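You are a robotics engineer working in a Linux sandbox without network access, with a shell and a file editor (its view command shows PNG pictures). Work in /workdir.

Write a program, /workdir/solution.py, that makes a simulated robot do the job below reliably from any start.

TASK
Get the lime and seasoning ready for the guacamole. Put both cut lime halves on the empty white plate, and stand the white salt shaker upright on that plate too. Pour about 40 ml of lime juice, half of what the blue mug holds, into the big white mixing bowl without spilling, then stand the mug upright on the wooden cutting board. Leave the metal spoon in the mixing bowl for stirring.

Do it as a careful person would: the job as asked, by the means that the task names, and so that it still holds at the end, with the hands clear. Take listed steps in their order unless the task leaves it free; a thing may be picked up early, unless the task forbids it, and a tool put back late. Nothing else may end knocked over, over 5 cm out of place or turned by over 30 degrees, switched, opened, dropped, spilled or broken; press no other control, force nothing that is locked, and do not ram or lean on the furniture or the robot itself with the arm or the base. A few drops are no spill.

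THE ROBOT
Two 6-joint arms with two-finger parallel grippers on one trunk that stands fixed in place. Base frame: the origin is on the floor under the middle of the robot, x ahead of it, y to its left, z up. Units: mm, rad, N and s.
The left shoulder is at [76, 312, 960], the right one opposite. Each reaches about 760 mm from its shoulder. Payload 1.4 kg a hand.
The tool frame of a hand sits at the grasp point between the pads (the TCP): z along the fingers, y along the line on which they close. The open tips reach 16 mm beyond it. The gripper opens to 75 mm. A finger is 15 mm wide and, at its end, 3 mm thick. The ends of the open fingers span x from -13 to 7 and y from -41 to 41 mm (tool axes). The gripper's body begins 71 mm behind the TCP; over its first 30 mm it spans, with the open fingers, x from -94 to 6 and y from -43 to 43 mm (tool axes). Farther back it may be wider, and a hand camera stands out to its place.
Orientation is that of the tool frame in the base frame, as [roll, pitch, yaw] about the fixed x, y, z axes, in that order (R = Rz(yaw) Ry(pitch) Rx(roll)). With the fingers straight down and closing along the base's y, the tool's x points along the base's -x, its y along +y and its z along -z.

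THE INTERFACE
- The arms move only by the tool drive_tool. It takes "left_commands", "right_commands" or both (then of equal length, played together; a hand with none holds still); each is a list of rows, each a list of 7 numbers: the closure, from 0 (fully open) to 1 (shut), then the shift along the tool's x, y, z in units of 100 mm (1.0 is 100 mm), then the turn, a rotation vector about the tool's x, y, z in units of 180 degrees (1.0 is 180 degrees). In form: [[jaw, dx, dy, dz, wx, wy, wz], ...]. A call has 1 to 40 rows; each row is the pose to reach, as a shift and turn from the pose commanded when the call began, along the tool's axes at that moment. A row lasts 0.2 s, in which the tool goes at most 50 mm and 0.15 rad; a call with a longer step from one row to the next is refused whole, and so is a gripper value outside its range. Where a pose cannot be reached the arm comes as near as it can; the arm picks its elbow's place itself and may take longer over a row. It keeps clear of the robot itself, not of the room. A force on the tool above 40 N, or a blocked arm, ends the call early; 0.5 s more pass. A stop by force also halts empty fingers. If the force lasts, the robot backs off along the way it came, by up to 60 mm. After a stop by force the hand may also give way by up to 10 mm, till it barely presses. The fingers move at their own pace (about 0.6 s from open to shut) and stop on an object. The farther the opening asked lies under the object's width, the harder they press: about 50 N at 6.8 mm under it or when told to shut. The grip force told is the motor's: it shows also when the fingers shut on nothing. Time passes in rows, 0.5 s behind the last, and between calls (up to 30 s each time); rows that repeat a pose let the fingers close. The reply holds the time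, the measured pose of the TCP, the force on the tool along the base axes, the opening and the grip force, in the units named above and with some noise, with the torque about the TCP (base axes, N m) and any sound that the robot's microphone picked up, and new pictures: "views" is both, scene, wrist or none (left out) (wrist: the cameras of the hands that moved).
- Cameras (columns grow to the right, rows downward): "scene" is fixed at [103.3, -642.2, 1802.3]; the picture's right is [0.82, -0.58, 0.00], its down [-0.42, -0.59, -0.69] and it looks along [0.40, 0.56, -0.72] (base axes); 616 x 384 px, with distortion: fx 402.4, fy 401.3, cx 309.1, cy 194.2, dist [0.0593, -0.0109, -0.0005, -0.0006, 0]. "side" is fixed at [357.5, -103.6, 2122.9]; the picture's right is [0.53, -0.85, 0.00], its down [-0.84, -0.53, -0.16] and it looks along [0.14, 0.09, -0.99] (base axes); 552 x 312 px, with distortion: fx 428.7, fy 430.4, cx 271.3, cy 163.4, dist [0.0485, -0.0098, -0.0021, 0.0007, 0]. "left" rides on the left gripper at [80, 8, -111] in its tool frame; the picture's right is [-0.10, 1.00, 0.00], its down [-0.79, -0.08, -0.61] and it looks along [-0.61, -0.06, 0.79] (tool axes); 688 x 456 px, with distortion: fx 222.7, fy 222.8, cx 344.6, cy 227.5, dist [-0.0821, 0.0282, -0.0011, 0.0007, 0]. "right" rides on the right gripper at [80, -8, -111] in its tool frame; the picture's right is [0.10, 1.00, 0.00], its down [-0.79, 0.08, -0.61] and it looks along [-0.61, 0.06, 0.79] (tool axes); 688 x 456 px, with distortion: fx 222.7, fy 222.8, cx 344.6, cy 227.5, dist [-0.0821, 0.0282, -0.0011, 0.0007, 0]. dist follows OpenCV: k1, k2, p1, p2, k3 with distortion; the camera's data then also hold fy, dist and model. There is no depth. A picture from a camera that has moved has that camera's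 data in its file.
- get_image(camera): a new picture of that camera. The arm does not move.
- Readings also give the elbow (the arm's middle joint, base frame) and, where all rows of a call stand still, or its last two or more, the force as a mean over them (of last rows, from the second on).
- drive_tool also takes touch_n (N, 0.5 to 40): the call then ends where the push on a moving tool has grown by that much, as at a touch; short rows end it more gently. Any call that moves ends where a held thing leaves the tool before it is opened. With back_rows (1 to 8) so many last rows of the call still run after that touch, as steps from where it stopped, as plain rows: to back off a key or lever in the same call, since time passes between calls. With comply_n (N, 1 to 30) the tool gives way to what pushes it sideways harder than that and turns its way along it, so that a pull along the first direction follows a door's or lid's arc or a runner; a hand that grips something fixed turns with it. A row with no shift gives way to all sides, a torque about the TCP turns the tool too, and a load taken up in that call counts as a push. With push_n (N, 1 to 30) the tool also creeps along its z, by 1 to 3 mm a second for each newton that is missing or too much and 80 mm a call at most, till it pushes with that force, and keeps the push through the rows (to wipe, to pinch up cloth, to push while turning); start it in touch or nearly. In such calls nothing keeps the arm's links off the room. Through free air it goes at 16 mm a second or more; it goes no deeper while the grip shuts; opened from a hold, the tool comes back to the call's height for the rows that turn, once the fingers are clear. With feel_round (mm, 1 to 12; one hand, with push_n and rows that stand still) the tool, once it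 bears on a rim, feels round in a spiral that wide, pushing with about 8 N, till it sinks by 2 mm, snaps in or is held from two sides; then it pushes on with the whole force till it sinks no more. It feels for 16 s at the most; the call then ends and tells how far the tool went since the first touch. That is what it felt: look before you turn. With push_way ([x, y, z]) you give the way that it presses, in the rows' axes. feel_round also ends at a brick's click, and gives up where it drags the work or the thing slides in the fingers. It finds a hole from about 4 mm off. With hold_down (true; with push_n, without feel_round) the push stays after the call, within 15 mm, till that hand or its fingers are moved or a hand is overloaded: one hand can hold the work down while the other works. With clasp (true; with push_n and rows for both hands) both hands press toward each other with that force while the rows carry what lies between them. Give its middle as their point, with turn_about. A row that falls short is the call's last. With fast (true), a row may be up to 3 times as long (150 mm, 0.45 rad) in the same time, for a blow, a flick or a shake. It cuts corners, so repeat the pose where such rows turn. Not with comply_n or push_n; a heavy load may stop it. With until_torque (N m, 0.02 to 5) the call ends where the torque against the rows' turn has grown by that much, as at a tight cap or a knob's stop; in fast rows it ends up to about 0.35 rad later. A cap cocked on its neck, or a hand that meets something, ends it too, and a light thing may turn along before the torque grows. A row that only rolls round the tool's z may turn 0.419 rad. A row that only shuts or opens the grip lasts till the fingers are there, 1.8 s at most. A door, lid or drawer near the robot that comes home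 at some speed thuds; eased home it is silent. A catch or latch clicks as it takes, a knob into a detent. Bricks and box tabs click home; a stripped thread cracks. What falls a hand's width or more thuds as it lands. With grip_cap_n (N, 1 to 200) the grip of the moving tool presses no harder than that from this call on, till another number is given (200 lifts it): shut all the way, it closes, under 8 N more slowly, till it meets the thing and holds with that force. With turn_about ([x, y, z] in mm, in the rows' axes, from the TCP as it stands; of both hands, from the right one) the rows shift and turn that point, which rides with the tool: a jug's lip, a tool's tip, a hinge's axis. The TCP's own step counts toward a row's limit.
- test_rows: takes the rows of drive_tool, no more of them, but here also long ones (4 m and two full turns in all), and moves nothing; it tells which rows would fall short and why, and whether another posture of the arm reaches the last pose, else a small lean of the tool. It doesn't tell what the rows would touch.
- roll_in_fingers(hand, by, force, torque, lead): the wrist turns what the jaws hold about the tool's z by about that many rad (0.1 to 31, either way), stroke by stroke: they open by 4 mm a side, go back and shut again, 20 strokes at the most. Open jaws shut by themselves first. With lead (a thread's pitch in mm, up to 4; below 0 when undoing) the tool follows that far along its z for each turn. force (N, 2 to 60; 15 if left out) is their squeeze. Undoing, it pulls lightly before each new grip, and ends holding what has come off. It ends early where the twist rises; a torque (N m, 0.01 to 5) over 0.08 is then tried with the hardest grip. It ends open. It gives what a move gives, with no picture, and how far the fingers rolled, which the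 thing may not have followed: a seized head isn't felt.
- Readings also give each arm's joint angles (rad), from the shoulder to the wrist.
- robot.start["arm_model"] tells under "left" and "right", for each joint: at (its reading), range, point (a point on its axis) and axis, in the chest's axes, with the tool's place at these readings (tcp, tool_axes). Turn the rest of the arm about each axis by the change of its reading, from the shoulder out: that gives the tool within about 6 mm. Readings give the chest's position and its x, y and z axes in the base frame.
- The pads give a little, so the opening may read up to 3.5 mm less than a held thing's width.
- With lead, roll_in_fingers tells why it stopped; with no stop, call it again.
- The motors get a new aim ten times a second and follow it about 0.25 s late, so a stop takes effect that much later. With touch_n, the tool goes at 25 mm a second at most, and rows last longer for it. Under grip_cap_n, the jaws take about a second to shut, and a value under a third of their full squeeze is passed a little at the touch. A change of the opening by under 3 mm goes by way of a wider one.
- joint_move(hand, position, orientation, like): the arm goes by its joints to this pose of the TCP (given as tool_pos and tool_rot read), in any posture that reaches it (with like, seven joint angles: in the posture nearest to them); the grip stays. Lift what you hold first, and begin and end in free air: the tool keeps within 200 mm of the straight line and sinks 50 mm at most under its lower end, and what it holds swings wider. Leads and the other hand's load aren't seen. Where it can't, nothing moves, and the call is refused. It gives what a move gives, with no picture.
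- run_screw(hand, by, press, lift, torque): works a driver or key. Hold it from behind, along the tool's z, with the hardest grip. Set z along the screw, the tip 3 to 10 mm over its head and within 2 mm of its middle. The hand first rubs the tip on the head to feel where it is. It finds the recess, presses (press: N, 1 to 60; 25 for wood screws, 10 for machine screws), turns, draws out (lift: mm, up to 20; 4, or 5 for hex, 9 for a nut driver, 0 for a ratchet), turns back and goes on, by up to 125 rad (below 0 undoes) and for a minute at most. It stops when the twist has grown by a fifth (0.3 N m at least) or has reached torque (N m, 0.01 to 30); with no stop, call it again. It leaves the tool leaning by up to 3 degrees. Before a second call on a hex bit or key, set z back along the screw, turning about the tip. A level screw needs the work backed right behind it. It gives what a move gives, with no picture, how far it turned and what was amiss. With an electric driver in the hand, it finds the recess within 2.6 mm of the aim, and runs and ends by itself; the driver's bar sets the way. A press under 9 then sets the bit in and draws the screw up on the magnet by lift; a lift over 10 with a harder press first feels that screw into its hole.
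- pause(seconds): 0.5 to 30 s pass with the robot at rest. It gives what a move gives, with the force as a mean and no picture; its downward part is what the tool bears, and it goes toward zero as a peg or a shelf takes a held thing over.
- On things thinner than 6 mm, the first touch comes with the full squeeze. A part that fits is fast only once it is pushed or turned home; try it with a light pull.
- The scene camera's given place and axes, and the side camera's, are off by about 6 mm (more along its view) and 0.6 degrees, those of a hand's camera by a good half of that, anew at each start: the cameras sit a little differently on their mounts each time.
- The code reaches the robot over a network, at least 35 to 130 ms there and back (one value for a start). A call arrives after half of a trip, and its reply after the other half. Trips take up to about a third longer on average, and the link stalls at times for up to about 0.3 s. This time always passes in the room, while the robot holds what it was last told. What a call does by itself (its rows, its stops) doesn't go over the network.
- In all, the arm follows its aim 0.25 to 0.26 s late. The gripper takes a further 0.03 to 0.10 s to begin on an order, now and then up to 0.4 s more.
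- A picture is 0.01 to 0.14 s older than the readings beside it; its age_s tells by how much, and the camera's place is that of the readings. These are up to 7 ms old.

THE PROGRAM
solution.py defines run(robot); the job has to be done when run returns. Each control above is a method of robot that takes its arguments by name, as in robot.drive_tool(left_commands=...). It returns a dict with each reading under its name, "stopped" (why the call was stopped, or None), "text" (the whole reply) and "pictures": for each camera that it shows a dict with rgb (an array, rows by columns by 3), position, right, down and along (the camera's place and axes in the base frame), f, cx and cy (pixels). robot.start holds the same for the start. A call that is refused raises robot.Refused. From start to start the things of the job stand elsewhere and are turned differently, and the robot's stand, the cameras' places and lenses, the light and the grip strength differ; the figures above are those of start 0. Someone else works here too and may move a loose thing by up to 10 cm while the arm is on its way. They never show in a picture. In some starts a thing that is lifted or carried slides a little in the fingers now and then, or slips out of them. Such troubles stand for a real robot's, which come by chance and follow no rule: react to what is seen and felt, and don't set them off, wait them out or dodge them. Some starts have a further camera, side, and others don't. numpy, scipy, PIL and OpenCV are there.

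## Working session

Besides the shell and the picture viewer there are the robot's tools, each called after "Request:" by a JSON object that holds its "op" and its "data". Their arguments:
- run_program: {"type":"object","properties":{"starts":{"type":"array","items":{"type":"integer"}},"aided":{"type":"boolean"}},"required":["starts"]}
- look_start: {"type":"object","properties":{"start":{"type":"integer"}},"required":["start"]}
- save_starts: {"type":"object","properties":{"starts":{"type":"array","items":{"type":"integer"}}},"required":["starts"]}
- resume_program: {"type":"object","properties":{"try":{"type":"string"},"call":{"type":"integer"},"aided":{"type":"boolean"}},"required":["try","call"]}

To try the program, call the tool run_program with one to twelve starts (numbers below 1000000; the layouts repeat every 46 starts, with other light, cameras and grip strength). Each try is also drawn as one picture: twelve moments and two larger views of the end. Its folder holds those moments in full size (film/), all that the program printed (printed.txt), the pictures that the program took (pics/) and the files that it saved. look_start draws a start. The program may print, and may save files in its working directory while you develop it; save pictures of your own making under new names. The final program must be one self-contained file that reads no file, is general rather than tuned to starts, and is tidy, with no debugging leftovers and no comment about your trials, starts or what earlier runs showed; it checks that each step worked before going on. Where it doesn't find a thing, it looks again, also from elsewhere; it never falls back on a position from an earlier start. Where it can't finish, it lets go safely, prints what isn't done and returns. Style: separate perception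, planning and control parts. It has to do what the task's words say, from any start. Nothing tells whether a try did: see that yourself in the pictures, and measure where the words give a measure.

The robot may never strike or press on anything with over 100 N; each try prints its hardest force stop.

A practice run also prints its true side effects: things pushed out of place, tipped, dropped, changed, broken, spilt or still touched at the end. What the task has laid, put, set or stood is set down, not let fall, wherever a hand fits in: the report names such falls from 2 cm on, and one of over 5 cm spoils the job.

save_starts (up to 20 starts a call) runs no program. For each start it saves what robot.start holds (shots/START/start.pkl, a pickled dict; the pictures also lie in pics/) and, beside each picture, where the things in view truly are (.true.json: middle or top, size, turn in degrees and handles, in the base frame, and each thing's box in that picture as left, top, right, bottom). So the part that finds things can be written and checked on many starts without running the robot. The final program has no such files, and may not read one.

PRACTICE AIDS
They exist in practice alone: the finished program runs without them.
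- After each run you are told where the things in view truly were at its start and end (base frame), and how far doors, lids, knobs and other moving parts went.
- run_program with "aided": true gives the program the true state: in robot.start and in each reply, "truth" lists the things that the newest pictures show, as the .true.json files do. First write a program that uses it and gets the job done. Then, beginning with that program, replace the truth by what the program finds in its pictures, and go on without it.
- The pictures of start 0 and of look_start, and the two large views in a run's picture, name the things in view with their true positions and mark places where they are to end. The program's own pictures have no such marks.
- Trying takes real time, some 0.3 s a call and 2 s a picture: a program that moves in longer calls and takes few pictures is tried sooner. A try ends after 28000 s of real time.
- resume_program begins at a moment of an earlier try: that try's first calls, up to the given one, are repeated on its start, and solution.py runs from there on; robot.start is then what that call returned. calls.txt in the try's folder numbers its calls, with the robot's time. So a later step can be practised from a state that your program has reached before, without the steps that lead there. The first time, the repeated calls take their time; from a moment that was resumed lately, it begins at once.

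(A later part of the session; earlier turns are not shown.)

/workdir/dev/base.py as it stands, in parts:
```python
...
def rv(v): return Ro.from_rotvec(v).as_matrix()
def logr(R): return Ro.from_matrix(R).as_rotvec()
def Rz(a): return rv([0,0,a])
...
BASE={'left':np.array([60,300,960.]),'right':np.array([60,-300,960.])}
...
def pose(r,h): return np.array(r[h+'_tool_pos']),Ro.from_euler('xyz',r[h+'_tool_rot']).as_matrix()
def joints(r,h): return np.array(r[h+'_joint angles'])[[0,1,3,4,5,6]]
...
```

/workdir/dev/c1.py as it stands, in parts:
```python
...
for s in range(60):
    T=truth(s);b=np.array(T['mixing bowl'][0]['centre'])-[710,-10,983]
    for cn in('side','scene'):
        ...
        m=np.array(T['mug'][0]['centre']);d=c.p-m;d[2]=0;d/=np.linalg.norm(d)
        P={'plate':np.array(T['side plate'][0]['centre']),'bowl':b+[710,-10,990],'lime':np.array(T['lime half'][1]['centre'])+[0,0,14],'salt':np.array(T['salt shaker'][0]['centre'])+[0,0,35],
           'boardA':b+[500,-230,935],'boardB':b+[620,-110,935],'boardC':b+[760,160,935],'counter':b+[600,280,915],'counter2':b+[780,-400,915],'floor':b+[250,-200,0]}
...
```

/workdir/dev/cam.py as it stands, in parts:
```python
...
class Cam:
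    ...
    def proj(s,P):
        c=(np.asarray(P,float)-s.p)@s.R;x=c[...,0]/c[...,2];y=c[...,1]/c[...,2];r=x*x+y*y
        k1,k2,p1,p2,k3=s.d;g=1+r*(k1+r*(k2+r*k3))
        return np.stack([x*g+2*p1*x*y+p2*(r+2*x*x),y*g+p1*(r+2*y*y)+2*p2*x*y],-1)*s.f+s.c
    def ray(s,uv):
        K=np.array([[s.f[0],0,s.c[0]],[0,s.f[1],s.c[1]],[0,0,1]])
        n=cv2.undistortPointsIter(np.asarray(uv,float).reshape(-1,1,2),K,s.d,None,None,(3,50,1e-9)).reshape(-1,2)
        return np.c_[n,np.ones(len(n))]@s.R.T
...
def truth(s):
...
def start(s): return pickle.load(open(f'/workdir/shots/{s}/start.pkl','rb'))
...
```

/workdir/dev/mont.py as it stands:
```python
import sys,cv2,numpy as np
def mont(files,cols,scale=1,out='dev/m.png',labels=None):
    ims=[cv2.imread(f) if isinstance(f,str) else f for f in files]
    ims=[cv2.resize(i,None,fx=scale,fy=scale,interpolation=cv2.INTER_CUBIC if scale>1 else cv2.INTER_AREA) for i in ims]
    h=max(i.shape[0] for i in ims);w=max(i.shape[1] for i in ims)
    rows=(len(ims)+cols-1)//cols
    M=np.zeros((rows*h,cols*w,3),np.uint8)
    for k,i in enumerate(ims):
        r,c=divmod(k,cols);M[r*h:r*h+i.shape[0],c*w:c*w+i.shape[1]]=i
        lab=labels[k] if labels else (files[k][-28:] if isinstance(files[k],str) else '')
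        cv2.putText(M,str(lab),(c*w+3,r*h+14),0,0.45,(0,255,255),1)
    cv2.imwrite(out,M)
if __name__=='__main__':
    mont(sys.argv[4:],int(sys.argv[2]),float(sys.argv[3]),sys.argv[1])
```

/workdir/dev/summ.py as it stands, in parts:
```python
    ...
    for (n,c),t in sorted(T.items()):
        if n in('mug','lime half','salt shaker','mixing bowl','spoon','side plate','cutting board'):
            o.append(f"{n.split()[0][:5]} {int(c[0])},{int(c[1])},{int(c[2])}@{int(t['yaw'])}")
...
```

View /workdir/dev/m.png

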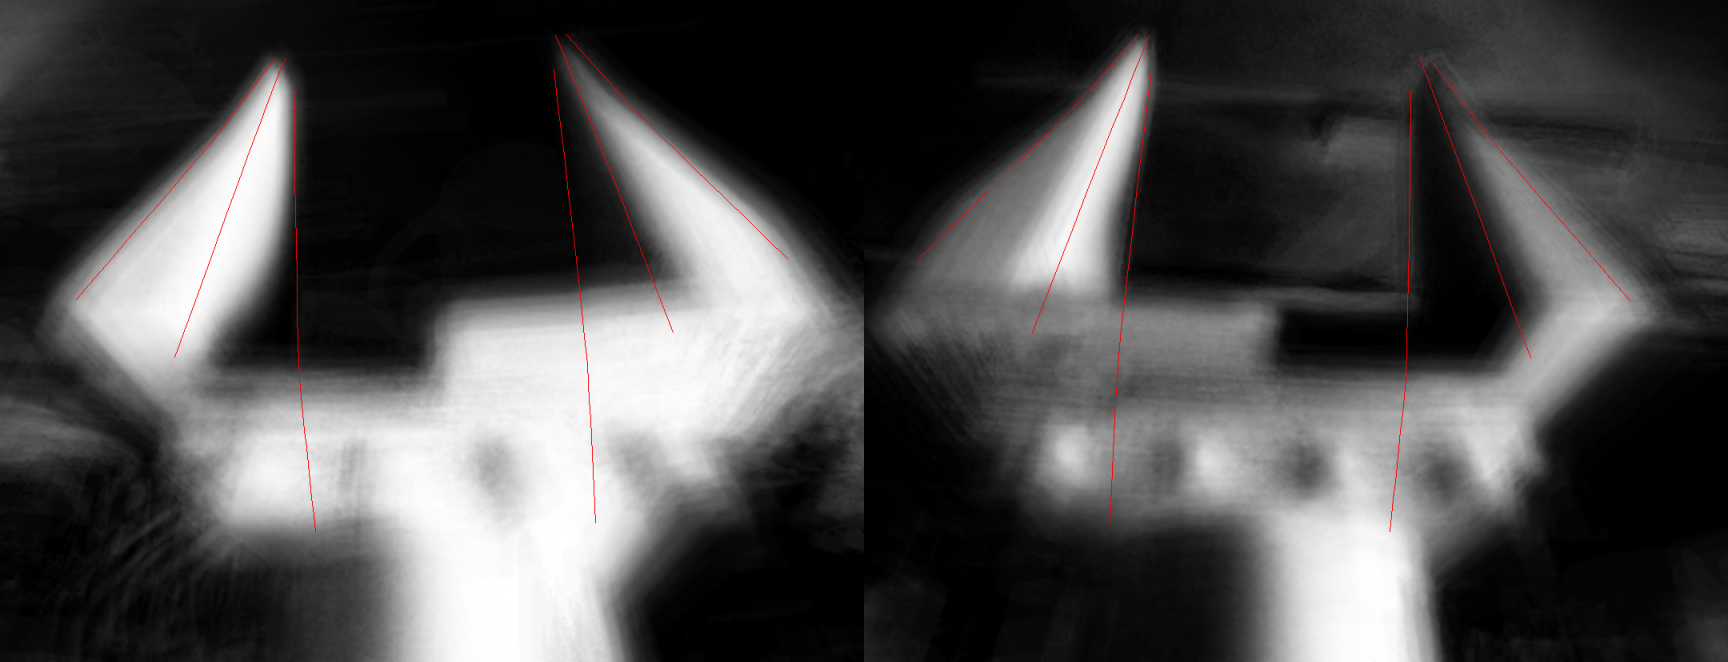

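```bash
cd /workdir/dev; rm -f m.png; cat > vis.py <<'E'
from cam import *
from scipy.spatial import ConvexHull
from scipy.ndimage import map_coordinates
def unit(v): v=np.asarray(v,float);return v/np.linalg.norm(v,axis=-1,keepdims=True)
class Solid:
    def __init__(s,pts):
        H=ConvexHull(pts);s.planes=H.equations;s.pts=H.points[H.vertices]
        f,k=np.nonzero(H.neighbors>np.arange(len(H.neighbors))[:,None])
        s.faces=np.c_[f,H.neighbors[f,k]]
        s.ends=H.points[np.c_[H.simplices[f,(k+1)%3],H.simplices[f,(k+2)%3]]]
        s.walls=np.unique(H.equations.round(4),axis=0)
        s.mid=s.pts.mean(0);s.radius=np.linalg.norm(s.pts-s.mid,axis=1).max()
    def outline(s,eye,gap):
        front=s.planes[:,:3]@eye+s.planes[:,3]>0
        e=s.ends[front[s.faces[:,0]]!=front[s.faces[:,1]]]
        if not len(e):return np.zeros((0,3)),np.zeros((0,3))
        n=np.ceil(np.linalg.norm(e[:,1]-e[:,0],axis=1)/3).astype(int);i=np.repeat(np.arange(len(e)),n)
        t=(np.arange(n.sum())-np.repeat(np.cumsum(n)-n,n)+.5)/n[i]
        d=e[i,1]-e[i,0];P=e[i,0]+d*t[:,None];ray=P-eye
        N=np.cross(ray,d);L=np.linalg.norm(N,axis=1)/n[i]/(ray*ray).sum(1)
        N=unit(N);N*=np.sign(((P-s.mid)*N).sum(1))[:,None]
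        a=unit(s.mid-eye);b=unit(np.cross(a,[.3,.5,.8]));o=np.argsort(np.arctan2(ray@b,ray@np.cross(a,b)))
        c=np.cumsum(L[o]);k=o[np.unique(np.searchsorted(c,np.arange(gap/2,c[-1],gap)))]
        return P[k],N[k]
    def hides(s,eye,P,grow=0.):
        out=np.zeros(len(P),bool);d=P-eye
        t=np.clip((d@(s.mid-eye))/(d*d).sum(1),0,1)
        near=np.linalg.norm(eye+d*t[:,None]-s.mid,axis=1)<s.radius+2*grow
        a=s.walls[:,:3]@eye+s.walls[:,3]-grow;b=d[near]@s.walls[:,:3].T
        t=-a/np.where(np.abs(b)<1e-9,1e-9,b)
        t0=np.where(b<0,t,0).max(1,initial=0);t1=np.where(b>=0,t,1).min(1,initial=1)
        out[near]=t0<t1;return out
def lathe(prof,n=48):
    a=np.arange(n)*2*np.pi/n
    return Solid(np.vstack([np.c_[r*np.cos(a),r*np.sin(a),a*0+z] for r,z in prof]))
def box(x,y,z): return Solid(np.array([[a,b,c] for a in x for b in y for c in z],float))
PROF={'bowl':[(55,0),(72,12),(88,32),(100,56),(107,80),(110,94),(109,96)],'plate':[(60,0),(99,18),(99,20)],'mug':[(36,0),(39,4),(39,94),(38,95)],
 'salt':[(19,0),(20,2),(20,82),(17,89),(10,91)],'lime':[(7,0),(16,6),(22,14),(25,22),(25.5,27)]}
SH={k:lathe(v) for k,v in PROF.items()};SH['board']=box((-188.5,188.5),(-257.5,257.5),(0,20))
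FING=[(6,0,16),(6,3,16),(-5,0,16),(-5,3,16),(-55,0,-45),(-55,15,-45),(6,0,-71),(6,24,-62),(-90,0,-71),(-90,20,-71)]
def grip_solids(w):
    return [Solid(np.array(FING)*[1,sg,1]+[0,sg*w/2,0]) for sg in(-1,1)]+[box((-94,8),(-50,50),(-101,-64)),box((-78,-10),(-32,32),(-200,-101))]
CH={'board':((1,-1,0),.1,.45),'white':((-1,0,1),-.75,-.15),'mug':((-1,0,1),-.7,.3),'lime':((-2,3,-1),.1,.8),'finger':((-2,-.5,1.5),-7,-3)}
KIND={'board':'board','bowl':'white','plate':'white','salt':'white','mug':'mug','lime':'lime'}
def maps(rgb):
    im=cv2.GaussianBlur(rgb.astype(np.float32),(0,0),.7);l=np.log(im+6)
    M={k:np.clip((l@np.float32(w)-a)/(b-a),0,1) for k,(w,a,b) in CH.items()};M['rgb']=im;return M
def samp(im,uv): return cv2.remap(im,uv[...,0].astype(np.float32),uv[...,1].astype(np.float32),cv2.INTER_LINEAR,borderMode=cv2.BORDER_REPLICATE)
def edges(M,kind,uv,n,W):
    k=3;t=np.arange(-W-k,W+k+1.);pr=samp(M[kind],uv[:,None]+t[:,None]*n[:,None])
    c=np.cumsum(np.c_[np.zeros(len(pr)),pr],1);i=np.arange(k,len(t)-k)
    resp=((c[:,i]-c[:,i-k])-(c[:,i+k+1]-c[:,i+1]))/k
    j=(np.minimum(resp,.5+.1*resp)*np.exp(-.5*(t[i]/W)**2)).argmax(1);st=resp[np.arange(len(j)),j];off=t[i][j]
    tt=np.arange(-2.5,2.6,.5);pr=samp(M['rgb'],uv[:,None]+(off[:,None]+tt)[...,None]*n[:,None])
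    g=np.linalg.norm(pr[:,2:]-pr[:,:-2],axis=2);g=np.maximum(g-.7*g.max(1,keepdims=True),0)+1e-9
    return off+(g@tt[1:-1])/g.sum(1),st
def proj_n(c,P,N):
    uv=c.proj(P);J=np.stack([c.proj(P+e*.05)-uv for e in np.eye(3)],-1)/.05
    T=np.cross(N,P-c.p);t=unit(np.einsum('nij,nj->ni',J,T));n=np.c_[t[:,1],-t[:,0]]
    g=np.einsum('ni,nij->nj',n,J);sg=np.sign((g*N).sum(1))[:,None]
    return uv,n*sg,g*sg
def inview(c,P,m=4):
    q=(P-c.p)@c.R;ok=(q[:,2]>10)&(np.hypot(q[:,0],q[:,1])<2.1*q[:,2]);uv=c.proj(P);h,w=c.rgb.shape[:2]
    return ok&(uv[:,0]>m)&(uv[:,0]<w-1-m)&(uv[:,1]>m)&(uv[:,1]<h-1-m)
def contours(c,things,blockers,gap=5):
    o=[]
    for name,(kind,p,R) in things.items():
        P,N=SH[kind].outline(R.T@(c.p-p),gap/c.f[0]);P=P@R.T+p;N=N@R.T
        k=inview(c,P);P,N=P[k],N[k]
        for S,q,Q,grow in [(SH[k2],q,Q,1.5) for n2,(k2,q,Q) in things.items() if n2!=name and k2!='board']+blockers:
            k=~S.hides(Q.T@(c.p-q),(P-q)@Q,grow);P,N=P[k],N[k]
        if len(P):o.append((name,kind,P,N))
    return o
def things_from(T):
    th={};K={'cutting board':'board','mixing bowl':'bowl','side plate':'plate','salt shaker':'salt','mug':'mug','lime half':'lime'}
    for t in T:
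        if t['name'] in K and 'centre' in t:
            k=K[t['name']];th[k+('2' if k in th else '')]=(k,np.r_[t['centre'][:2],t['foot_top_z'][0]],Rz(1*D) if k=='board' else np.eye(3))
    if 'board' not in th:th['board']=('board',th['bowl'][1]+[-86,-30,-20],Rz(1*D))
    return th
def coarse(c,M,C,span=(9,9,6),step=1.):
    P=np.vstack([x[2] for x in C]);N=np.vstack([x[3] for x in C]);kinds=np.concatenate([[KIND[x[1]]]*len(x[2]) for x in C])
    uv,n,g=proj_n(c,P,N);J=-np.cross(P-c.p,g)@c.R;W=60;t=np.arange(-W,W+1.);resp=np.zeros((len(P),len(t)),np.float32)
    for k in set(kinds):
        i=kinds==k;pr=samp(M[k],uv[i][:,None]+t[:,None]*n[i][:,None])
        resp[i]=np.clip(cv2.filter2D(pr,-1,np.float32([[1,1,1,1,0,-1,-1,-1,-1]])/4),-.1,.5)
    G=np.stack(np.meshgrid(*[np.arange(-s,s+.1,step) for s in span],indexing='ij'),-1).reshape(-1,3)*D
    sc=resp[np.arange(len(P)),np.clip(np.rint(G@J.T).astype(int)+W,0,2*W)].sum(1)
    c.R=c.R@rv(G[sc.argmax()])
def fit_cam(c,M,things,blk,sig=(15,6*D)):
    p0,R0=c.p.copy(),c.R.copy()
    for W in (0,0,12,8,5,3,3,3):
        C=contours(c,things,blk(c))
        if W==0: coarse(c,M,C,(8,8,5));continue
        Js,rs,ws=[],[],[];dbg=[]
        for name,kind,P,N in C:
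            uv,n,g=proj_n(c,P,N);off,st=edges(M,KIND[kind],uv,n,W)
            Js.append(-np.c_[g,np.cross(P-c.p,g)]);rs.append(off);ws.append(st>.12);dbg.append((name,P,uv,n,off,st,g))
        J,r,w=np.vstack(Js),np.concatenate(rs),np.concatenate(ws)*1.
        x0=np.r_[c.p-p0,logr(c.R@R0.T)];Pi=np.diag(np.repeat(sig,3)**-2.);dx=np.zeros(6)
        for it in range(5):
            ww=w/(1+((r-J@dx)/(W/4))**2)**2/4;H=(J.T*ww)@J+Pi;dx=np.linalg.solve(H,(J.T*ww)@r-Pi@x0)
        c.p=c.p+dx[:3];c.R=rv(dx[3:])@c.R
    return dbg,np.sqrt(np.diag(np.linalg.inv(H))),np.mean((np.abs(r)<1.2)&(w>0))
def draw(c,dbg,k=2):
    im=cv2.resize(c.bgr,None,fx=k,fy=k,interpolation=cv2.INTER_CUBIC)
    for name,P,uv,n,off,st,g in dbg:
        for a,b,o,s in zip(uv,n,off,st):
            cv2.circle(im,tuple(((a+.5)*k).astype(int)),1,(255,0,255) if s<.12 else (0,255,0) if abs(o)<1.2 else (0,0,255),-1)
    return im
OUTL=[[(6,0,16),(6,3,16),(6,10.5,-20),(6,22.5,-56)],[(-5,0,16),(-50,0,-39)]]
def finger_pts(w):
    P=[];N=[]
    for sg in(-1,1):
        for line,nn in zip(OUTL,(1,-1)):
            L=np.array(line,float)
            for a,b in zip(L,L[1:]):
                n=int(np.ceil(np.linalg.norm(b-a)/3));q=(a+(b-a)*((np.arange(n)+.5)/n)[:,None]+[0,w/2,0])*[1,sg,1]
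                P.append(q);N.append(np.tile(np.r_[(b-a)*[1,sg,1],sg*nn],(n,1)))
    return np.vstack(P),np.vstack(N)
def fit_mount(c,M,w,corr=0):
    """c in the tool frame"""
    p0,R0=c.p.copy(),c.R.copy();P,T=finger_pts(w)
    Pi=np.zeros((6,6));Pi[:3,:3]=R0@np.diag(np.array([2.5,2.5,6])**-2)@R0.T;Pi[3:,3:]=np.eye(3)/(.25*D)**2
    for W in(12,8,5,3,3):
        N=unit(np.cross(P-c.p,T[:,:3]));N*=np.sign(N[:,1]*T[:,3]+N[:,2]*(np.abs(T[:,2])<.1)*9)[:,None]
        uv,n,g=proj_n(c,P,N);uv=uv+n*np.reshape(corr,(-1,1));r,st=edges(M,'finger',uv,n,W);J=-np.c_[g,np.cross(P-c.p,g)];dx=np.zeros(6);x0=np.r_[c.p-p0,logr(c.R@R0.T)]
        for it in range(5):
            ww=(st>.06)/(1+((r-J@dx)/(W/4))**2)**2;H=(J.T*ww)@J+Pi;dx=np.linalg.solve(H,(J.T*ww)@r-Pi@x0)
        c.p=c.p+dx[:3];c.R=rv(dx[3:])@c.R
    return [('f',P,uv,n,r,st*2,g)],np.r_[R0.T@(c.p-p0),R0.T@logr(c.R@R0.T)/D]
E
cat > s1.py <<'E'
from vis import *
from mont import mont
o=[];RR={};X=[]
for h in BASE:
  rr=[]
  for s in range(60):
    st=start(s);c=Cam(st['pictures'][h]);p,R=pose(st,h);c.p=R.T@(c.p-p);c.R=R.T@c.R
    dbg,x=fit_mount(c,maps(c.rgb),st[h+'_width']);X.append(x);rr.append(np.where(dbg[0][5]>.12,dbg[0][4],np.nan))
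    if s in(0,26):o.append(draw(c,dbg,3)[540:1000,560:1500])
  print(h,np.mean(X[-60:],0),np.std(X[-60:],0));print(np.nanmedian(rr,0).round(1))
mont(o,2,.9,'m.png')
E
python3 s1.py
```

```text
left [ 0.05  0.05  2.6   0.1  -0.   -0.01] [2.18 1.97 4.04 0.05 0.06 0.06]
[-0.7 -0.7 -0.9 -1.  -1.1 -1.3 -1.4 -1.6 -1.8 -2.  -2.  -1.5 -1.  -0.4  0.1  0.2  0.6  0.8  1.1  1.3  1.8  2.1  2.4  2.6  3.   3.4  3.7  0.   0.1  0.2  0.3  0.3  0.3  0.4  0.3  0.2  0.  -0.  -0.2
 -0.3 -0.5 -0.6 -0.7 -0.9 -1.  -1.1 -1.2 -1.4 -1.5 -1.7 -1.9 -0.9 -1.3 -1.4 -1.5 -1.6 -1.8 -1.9 -2.1 -2.3 -2.4 -2.4 -2.  -1.2 -0.5 -0.   0.3  0.6  1.   1.3  1.7  2.1  2.5  2.9  3.3  3.4  2.7  1.3
  0.1  0.2  0.2  0.3  0.4  0.4  0.4  0.3  0.1 -0.  -0.2 -0.3 -0.5 -0.6 -0.8 -1.  -1.1 -1.3 -1.5 -1.6 -1.9 -2.1 -2.9  nan]
right [0.35 0.45 2.13 0.1  0.01 0.01] [2.05 1.74 4.6  0.04 0.06 0.05]
[-1.  -1.1 -1.2 -1.4 -1.5 -1.6 -1.8 -2.  -2.1 -2.3 -2.5 -2.  -1.3 -0.6 -0.1  0.2  0.5  0.8  1.1  1.4  1.8  2.1  2.5  3.   3.1  2.4  1.   0.1  0.2  0.3  0.3  0.3  0.4  0.4  0.3  0.1 -0.  -0.2 -0.4
 -0.5 -0.7 -0.8 -1.1 -1.2 -1.3 -1.5 -1.6 -1.7 -1.6 -1.9  nan -1.  -1.2 -1.2 -1.4 -1.5 -1.6 -1.8 -1.9 -2.  -2.2 -2.  -1.7 -1.1 -0.3  0.1  0.3  0.5  0.7  1.1  1.4  1.7  2.   2.3  2.7  3.   3.4  3.6
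  0.1  0.2  0.2  0.3  0.4  0.5  0.5  0.4  0.2  0.1 -0.  -0.1 -0.2 -0.4 -0.5 -0.6 -0.7 -0.9 -1.1 -1.2 -1.3 -1.4 -1.6 -1.7]/workdir/dev/s1.py:10: RuntimeWarning: All-NaN slice encountered
  print(h,np.mean(X[-60:],0),np.std(X[-60:],0));print(np.nanmedian(rr,0).round(1))
```

View /workdir/dev/m.png

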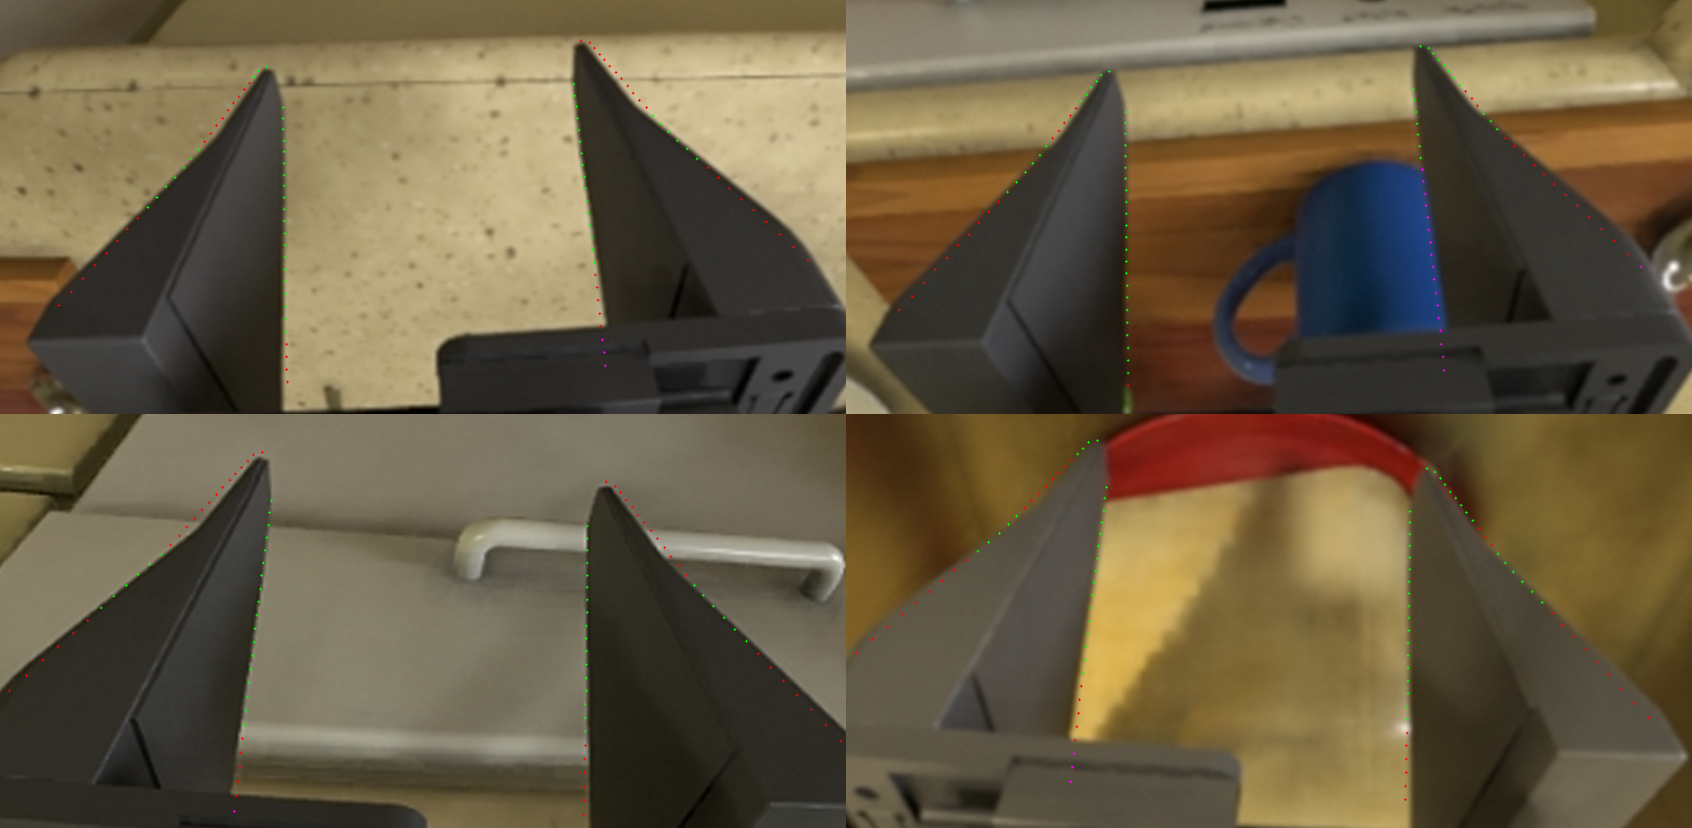

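```bash
cd /workdir/dev; rm -f m.png; cat > s2.py <<'E'
import vis
from vis import *
from scipy.optimize import least_squares
def model(a): return [[(6,0,16),(6,a[0],16),(6,a[1],-13),(6,a[2],-52)],[(a[3],0,16),(a[4],0,-30)]]
a=np.array([2.5,7,23,-5,-36.])
data=[]
for h in BASE:
  for s in range(60):
    st=start(s);c=Cam(st['pictures'][h]);p,R=pose(st,h);c.p=R.T@(c.p-p);c.R=R.T@c.R;data.append((c,c.p.copy(),c.R.copy(),maps(c.rgb),st[h+'_width']))
def dist(c,q,line):
    L=np.array(line,float);P=np.vstack([np.linspace(u,v,12) for u,v in zip(L,L[1:])]);U=c.proj(P);A,B=U[:-1],U[1:];k=np.linalg.norm(B-A,axis=1)>1e-6;A,B=A[k],B[k]
    t=np.clip(np.einsum('nij,ij->ni',q[:,None]-A,B-A)/((B-A)**2).sum(1),0,1);d=np.linalg.norm(q[:,None]-A-t[...,None]*(B-A),axis=2);i=d.argmin(1);T=unit(B-A)[i];e=q-A[i]
    return e[:,0]*T[:,1]-e[:,1]*T[:,0]
for it in range(4):
    vis.OUTL=model(a);X=[];obs=[]
    for c,p,R,M,w in data:
        c.p,c.R=p.copy(),R.copy();dbg,x=fit_mount(c,M,w);X.append(x);_,P,uv,n,r,st,g=dbg[0];obs.append((P,uv+n*r[:,None],st>.12))
    m=np.mean(X,0);print(a,m,np.std(X,0))
    for (c,p,R,M,w) in data: c.p=c.p-R@m[:3];c.R=rv(-R@m[3:]*D)@c.R
    def res(a):
        o=[]
        for (c,p,R,M,w),(P,q,ok) in list(zip(data,obs))[::3]:
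            for sg in(-1,1):
                for li,line in enumerate(model(a)):
                    k=ok&(np.sign(P[:,1])==sg)&((P[:,0]>5.9)==(li==0))
                    o.append(dist(c,q[k],(np.array(line)+[0,w/2,0])*[1,sg,1]))
        return np.concatenate(o)
    sol=least_squares(res,a,loss='cauchy',f_scale=.5,diff_step=1e-3,max_nfev=8);a=sol.x;print(np.median(np.abs(sol.fun)))
print(a)
E
python3 s2.py
```

```text
[  2.5   7.   23.   -5.  -36. ] [ 0.17  1.7  -0.35  0.02  0.02  0.03] [2.14 2.14 4.18 0.07 0.08 0.13]
0.29375104791566087
[  3.05   8.58  24.99  -3.64 -36.8 ] [0.13 0.02 0.11 0.02 0.02 0.03] [2.08 2.18 4.34 0.08 0.08 0.16]
0.24350547705411726
[  3.07   8.62  25.01  -3.59 -36.61] [ 0.13  0.03 -0.01  0.02  0.02  0.03] [2.09 2.18 4.32 0.08 0.08 0.16]
0.24542319589878714
[  3.07   8.62  25.01  -3.6  -36.59] [0.13 0.03 0.01 0.02 0.02 0.03] [2.08 2.18 4.35 0.08 0.08 0.16]
0.24118595587666292
[  3.08   8.62  25.01  -3.58 -36.59]
```

```bash
cd /workdir/dev; rm -f m.png; sed -i 's/^OUTL=.*/OUTL=[[(6,0,16),(6,3.1,16),(6,8.6,-13),(6,25,-52)],[(-3.6,0,16),(-36.6,0,-30)]]/' vis.py; cat > s3.py <<'E'
from vis import *
from mont import mont
import sys
out={};ims=[]
for s in (0,9,15,36):
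  th=things_from([t for l in truth(s).values() for t in l])
  L=pickle.load(open(f'../runs/005_start{s}/log.pkl','rb'))
  for h in BASE:
    pics=[r for tag,r,cmd in L if h in r.get('pictures',{})];X=[]
    for r in pics:
        c=Cam(r['pictures'][h]);p,R=pose(r,h);c.p=R.T@(c.p-p);c.R=R.T@c.R;mp,mR=c.p.copy(),c.R.copy();X.append(fit_mount(c,maps(c.rgb),r[h+'_width'])[1])
    m=np.median(X,0);print(s,h,'mount',m,np.std(X,0));mp=mp+mR@m[:3];mR=mR@rv(m[3:]*D)
    for r in pics:
        c=Cam(r['pictures'][h]);p,R=pose(r,h);c.p=p+R@mp;c.R=R@mR;G=grip_solids(r[h+'_width'])
        blk=lambda c:[(g,c.p-c.R@mR.T@mp,c.R@mR.T,3) for g in G]
        dbg,sd,q=fit_cam(c,maps(c.rgb),th,blk);Rt=c.R@mR.T;pt=c.p-Rt@mp
        az=Rz(joints(r,h)[0]*(1 if h=='right' else -1))
        if s in(0,36):print(joints(r,h),'dp',az.T@(pt-p),'dw',az.T@logr(Rt@R.T)/D,'sd',(sd[:3].max()).round(1),(sd[3:].max()/D).round(2),round(q,2))
        out.setdefault((s,h),[]).append((joints(r,h),p,R,pt,Rt,sd,q,dbg,c.p,c.R))
        if s==0 and h=='right':ims.append(draw(c,dbg,2)[:640])
pickle.dump(out,open('s3.pkl','wb'))
mont(ims[:8],2,.7,'m.png')
E
python3 s3.py
```

```text
0 left mount [ 0.79 -0.37 -4.49  0.06  0.01 -0.03] [0.19 0.2  0.21 0.03 0.01 0.02]
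[-0.5  -0.36  1.55  1.41  1.3  -0.42] dp [-1.49 -4.51 -4.95] dw [-1.79  3.84  1.77] sd 6.4 0.47 0.68
[0.62 0.48 0.93 0.68 1.58 0.01] dp [  2.32   6.81 -14.93] dw [-1.3   3.98  0.79] sd 2.2 0.31 0.6
[0.41 0.61 0.82 0.74 1.57 0.  ] dp [  2.58   4.83 -13.49] dw [-1.45  3.92  0.71] sd 2.0 0.34 0.58
[0.76 0.69 0.69 0.69 1.47 0.02] dp [ -0.13   7.82 -17.18] dw [-1.19  4.26  0.77] sd 1.4 0.27 0.76
[0.52 0.46 0.79 1.46 1.57 0.01] dp [-1.89  4.02 -5.83] dw [-1.    3.87  1.67] sd 4.3 0.49 0.69
[ 0.48  0.66  0.64  0.88  1.57 -0.  ] dp [  0.15   2.84 -13.93] dw [-1.32  3.86  0.84] sd 1.7 0.28 0.61
[0.08 0.41 0.86 1.3  1.18 1.09] dp [ 2.39  3.2  -9.1 ] dw [-1.29  4.18  1.17] sd 3.8 0.54 0.71
[0.44 0.63 0.86 0.51 1.57 0.  ] dp [  5.43   5.35 -16.01] dw [-1.56  3.9   0.31] sd 1.4 0.27 0.73
[ 0.29  0.66  0.84  0.42  1.57 -0.  ] dp [  6.59  -1.36 -16.72] dw [-1.53  3.77  0.69] sd 2.6 0.62 0.76
[0.13 0.45 0.86 1.41 1.26 0.22] dp [ 0.35  1.63 -4.45] dw [-0.97  4.15  1.63] sd 3.1 0.34 0.65
[0.87 0.7  0.58 0.97 1.57 0.01] dp [ -2.68   8.61 -15.04] dw [-1.15  4.19  1.  ] sd 2.3 0.31 0.76
[0.41 0.5  0.83 1.01 1.57 0.  ] dp [ -0.42   2.81 -10.67] dw [-1.23  3.78  1.28] sd 1.9 0.27 0.58
[-0.48 -0.35  1.55  1.39  1.3  -0.4 ] dp [-1.55 -4.83 -5.96] dw [-1.86  3.73  1.74] sd 6.4 0.47 0.66
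0 right mount [-0.65 -2.24  8.53  0.06  0.09  0.22] [0.24 0.26 0.44 0.01 0.01 0.02]
[-0.49 -0.36  1.55  1.4   1.3  -0.42] dp [ 2.63 -1.05  2.3 ] dw [ 0.54 -1.37 -0.01] sd 4.1 0.4 0.78
[-0.1   0.56  0.72  1.07  1.57 -0.  ] dp [ 1.61 -2.25  4.58] dw [ 0.48 -0.91 -0.  ] sd 1.8 0.39 0.83
[0.21 0.65 0.8  0.48 1.57 0.01] dp [ 1.48 -0.75  3.66] dw [ 0.29 -0.75 -0.2 ] sd 6.0 1.64 0.76
[0.8  0.62 0.66 1.04 1.83 0.49] dp [1.17 2.8  2.81] dw [-0.09 -0.81  0.32] sd 1.5 0.22 0.59
[0.5  0.37 0.86 1.21 1.57 0.  ] dp [2.   4.13 3.64] dw [-0.11 -1.04  0.14] sd 1.8 0.26 0.59
[0.21 0.41 0.85 1.1  1.57 0.  ] dp [1.4  2.93 5.34] dw [ 0.17 -0.88 -0.09] sd 1.8 0.32 0.7
[ 0.81  0.38  0.93  0.95  1.7  -0.69] dp [1.48 3.27 1.38] dw [ 0.04 -1.1   0.33] sd 3.7 0.47 0.69
[ 0.51  0.59  0.86  0.64  1.57 -0.01] dp [3.01 0.7  2.56] dw [ 0.07 -1.09  0.1 ] sd 3.2 0.59 0.66
[-0.13  0.54  0.69  0.94  1.57  0.01] dp [-4.66  0.13  2.98] dw [ 0.3  -2.05 -0.24] sd 4.7 0.68 0.87
[0.41 0.68 0.81 0.34 1.56 0.15] dp [-1.47  0.73  5.01] dw [-0.12 -0.67  0.21] sd 10.6 3.4 0.96
[0.29 0.44 0.67 1.42 1.57 0.01] dp [2.05 2.55 2.77] dw [ 0.25 -1.26  0.15] sd 1.6 0.26 0.68
[0.23 0.41 0.86 1.44 1.57 0.01] dp [2.57 1.36 1.35] dw [ 0.29 -1.26  0.14] sd 1.4 0.25 0.74
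[-0.49 -0.37  1.55  1.4   1.3  -0.41] dp [ 3.17 -1.31  1.59] dw [ 0.58 -1.32  0.08] sd 4.2 0.4 0.74
9 left mount [-0.55 -3.09  0.61  0.07  0.07  0.2 ] [0.14 0.09 0.18 0.02 0.01 0.03]
9 right mount [-0.61  0.51  3.15 -0.07 -0.01  0.02] [0.48 0.32 0.28 0.02 0.02 0.03]
15 left mount [ 0.65  1.93  2.51 -0.04 -0.   -0.07] [0.15 0.17 0.29 0.04 0.01 0.04]
15 right mount [-0.05  0.14 -2.64 -0.09  0.07  0.12] [0.23 0.27 0.44 0.02 0.01 0.03]
36 left mount [ 0.39 -1.57 -3.85  0.06 -0.   -0.  ] [0.16 0.22 0.16 0.03 0.02 0.04]
[-0.49 -0.36  1.54  1.41  1.3  -0.42] dp [ -7.75 -11.94 -13.45] dw [1.83 6.47 1.75] sd 2.8 0.27 0.78
[-0.07  0.12  1.03  1.45  1.57 -0.01] dp [ -2.05  -4.85 -12.73] dw [2.08 6.55 1.62] sd 1.4 0.24 0.75
[0.18 0.43 0.81 1.2  1.57 0.01] dp [  0.05   1.71 -19.98] dw [1.96 6.98 1.82] sd 1.4 0.29 0.79
[-0.45  0.13  1.15  1.35  1.71  0.  ] dp [ -7.82 -13.82 -11.7 ] dw [1.83 6.32 1.38] sd 2.5 0.37 0.62
[-0.31  0.59  0.68  1.    1.57  0.01] dp [  0.09 -12.85 -26.72] dw [1.59 8.41 3.12] sd 2.3 0.47 0.71
[0.28 0.55 0.95 0.6  1.58 0.01] dp [  5.51   5.7  -28.25] dw [0.9  7.27 1.57] sd 2.4 0.49 0.79
[ 0.51  0.41  0.89  1.42  1.86 -0.47] dp [ -1.6   10.12 -11.34] dw [2.27 6.71 1.03] sd 1.9 0.36 0.8
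[-0.16  0.52  0.86  0.72  1.57 -0.01] dp [  0.62  -8.91 -27.63] dw [1.13 6.58 1.46] sd 1.6 0.4 0.69
[ 0.02  0.31  0.92  1.43  1.57 -0.01] dp [ -1.09  -2.43 -13.36] dw [2.26 6.55 1.58] sd 1.4 0.22 0.69
[ 0.55  0.56  0.63  1.24  1.63 -1.04] dp [ -2.51   8.65 -25.37] dw [2.2  6.92 1.88] sd 1.5 0.27 0.93
[ 0.32  0.05  1.13  1.34  1.57 -0.01] dp [  0.73   3.17 -17.09] dw [2.35 6.87 1.44] sd 2.1 0.32 0.74
[0.83 0.33 0.95 1.32 1.58 0.01] dp [ -3.49  16.41 -19.01] dw [2.95 7.46 1.61] sd 2.1 0.29 0.93
[-0.49 -0.37  1.56  1.39  1.3  -0.41] dp [ -7.79 -12.74 -13.8 ] dw [1.91 6.4  1.66] sd 2.7 0.27 0.78
36 right mount [ 0.34  1.95 -2.68  0.02  0.07  0.09] [0.13 0.36 0.38 0.02 0.01 0.02]
[-0.47 -0.36  1.55  1.39  1.31 -0.4 ] dp [ 0.26 -5.49  3.81] dw [-1.24 -3.74  0.94] sd 4.8 0.45 0.85
[0.45 0.73 0.66 0.53 1.57 0.01] dp [ 0.87  6.12 10.11] dw [-1.98 -2.92 -0.31] sd 7.8 1.18 0.58
[ 0.55  0.54  0.81  0.74  1.57 -0.  ] dp [-1.03  6.04 11.38] dw [-2.15 -2.89 -0.01] sd 3.4 0.54 0.61
[ 0.58  0.71  0.68  0.7   1.71 -0.57] dp [-2.78  6.33 12.72] dw [-2.09 -2.65  0.24] sd 2.8 0.36 0.65
[0.6  0.33 0.89 1.23 1.58 0.  ] dp [2.07 5.5  6.86] dw [-1.92 -3.25  0.74] sd 2.1 0.34 0.78
[0.53 0.6  0.73 0.78 1.57 0.01] dp [-1.52  6.31 13.07] dw [-2.15 -2.66  0.79] sd 2.8 0.49 0.72
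[0.56 0.48 0.84 1.22 1.35 0.98] dp [1.43 4.79 3.39] dw [-2.2  -3.63  0.68] sd 1.6 0.32 0.79
[0.62 0.59 0.92 0.3  1.58 0.01] dp [3.78 6.61 9.88] dw [-1.89 -2.89  0.24] sd 9.9 1.56 0.62
[ 0.61  0.42  0.76  1.35  1.57 -0.01] dp [3.03 7.36 6.39] dw [-1.91 -3.09  1.14] sd 1.9 0.33 0.8
[0.66 0.69 0.69 0.69 1.74 0.63] dp [-3.86  6.61  7.87] dw [-2.56 -2.97  0.18] sd 6.0 0.81 0.83
[0.62 0.48 0.9  0.98 1.58 0.  ] dp [1.05 9.27 6.79] dw [-2.16 -3.3   0.7 ] sd 1.6 0.31 0.72
[0.61 0.61 0.72 0.76 1.57 0.  ] dp [-1.31  7.42 12.25] dw [-2.18 -2.62  0.63] sd 2.5 0.41 0.62
[-0.49 -0.36  1.56  1.39  1.3  -0.41] dp [ 1.15 -6.36  3.8 ] dw [-1.24 -3.77  1.04] sd 4.8 0.44 0.88
```

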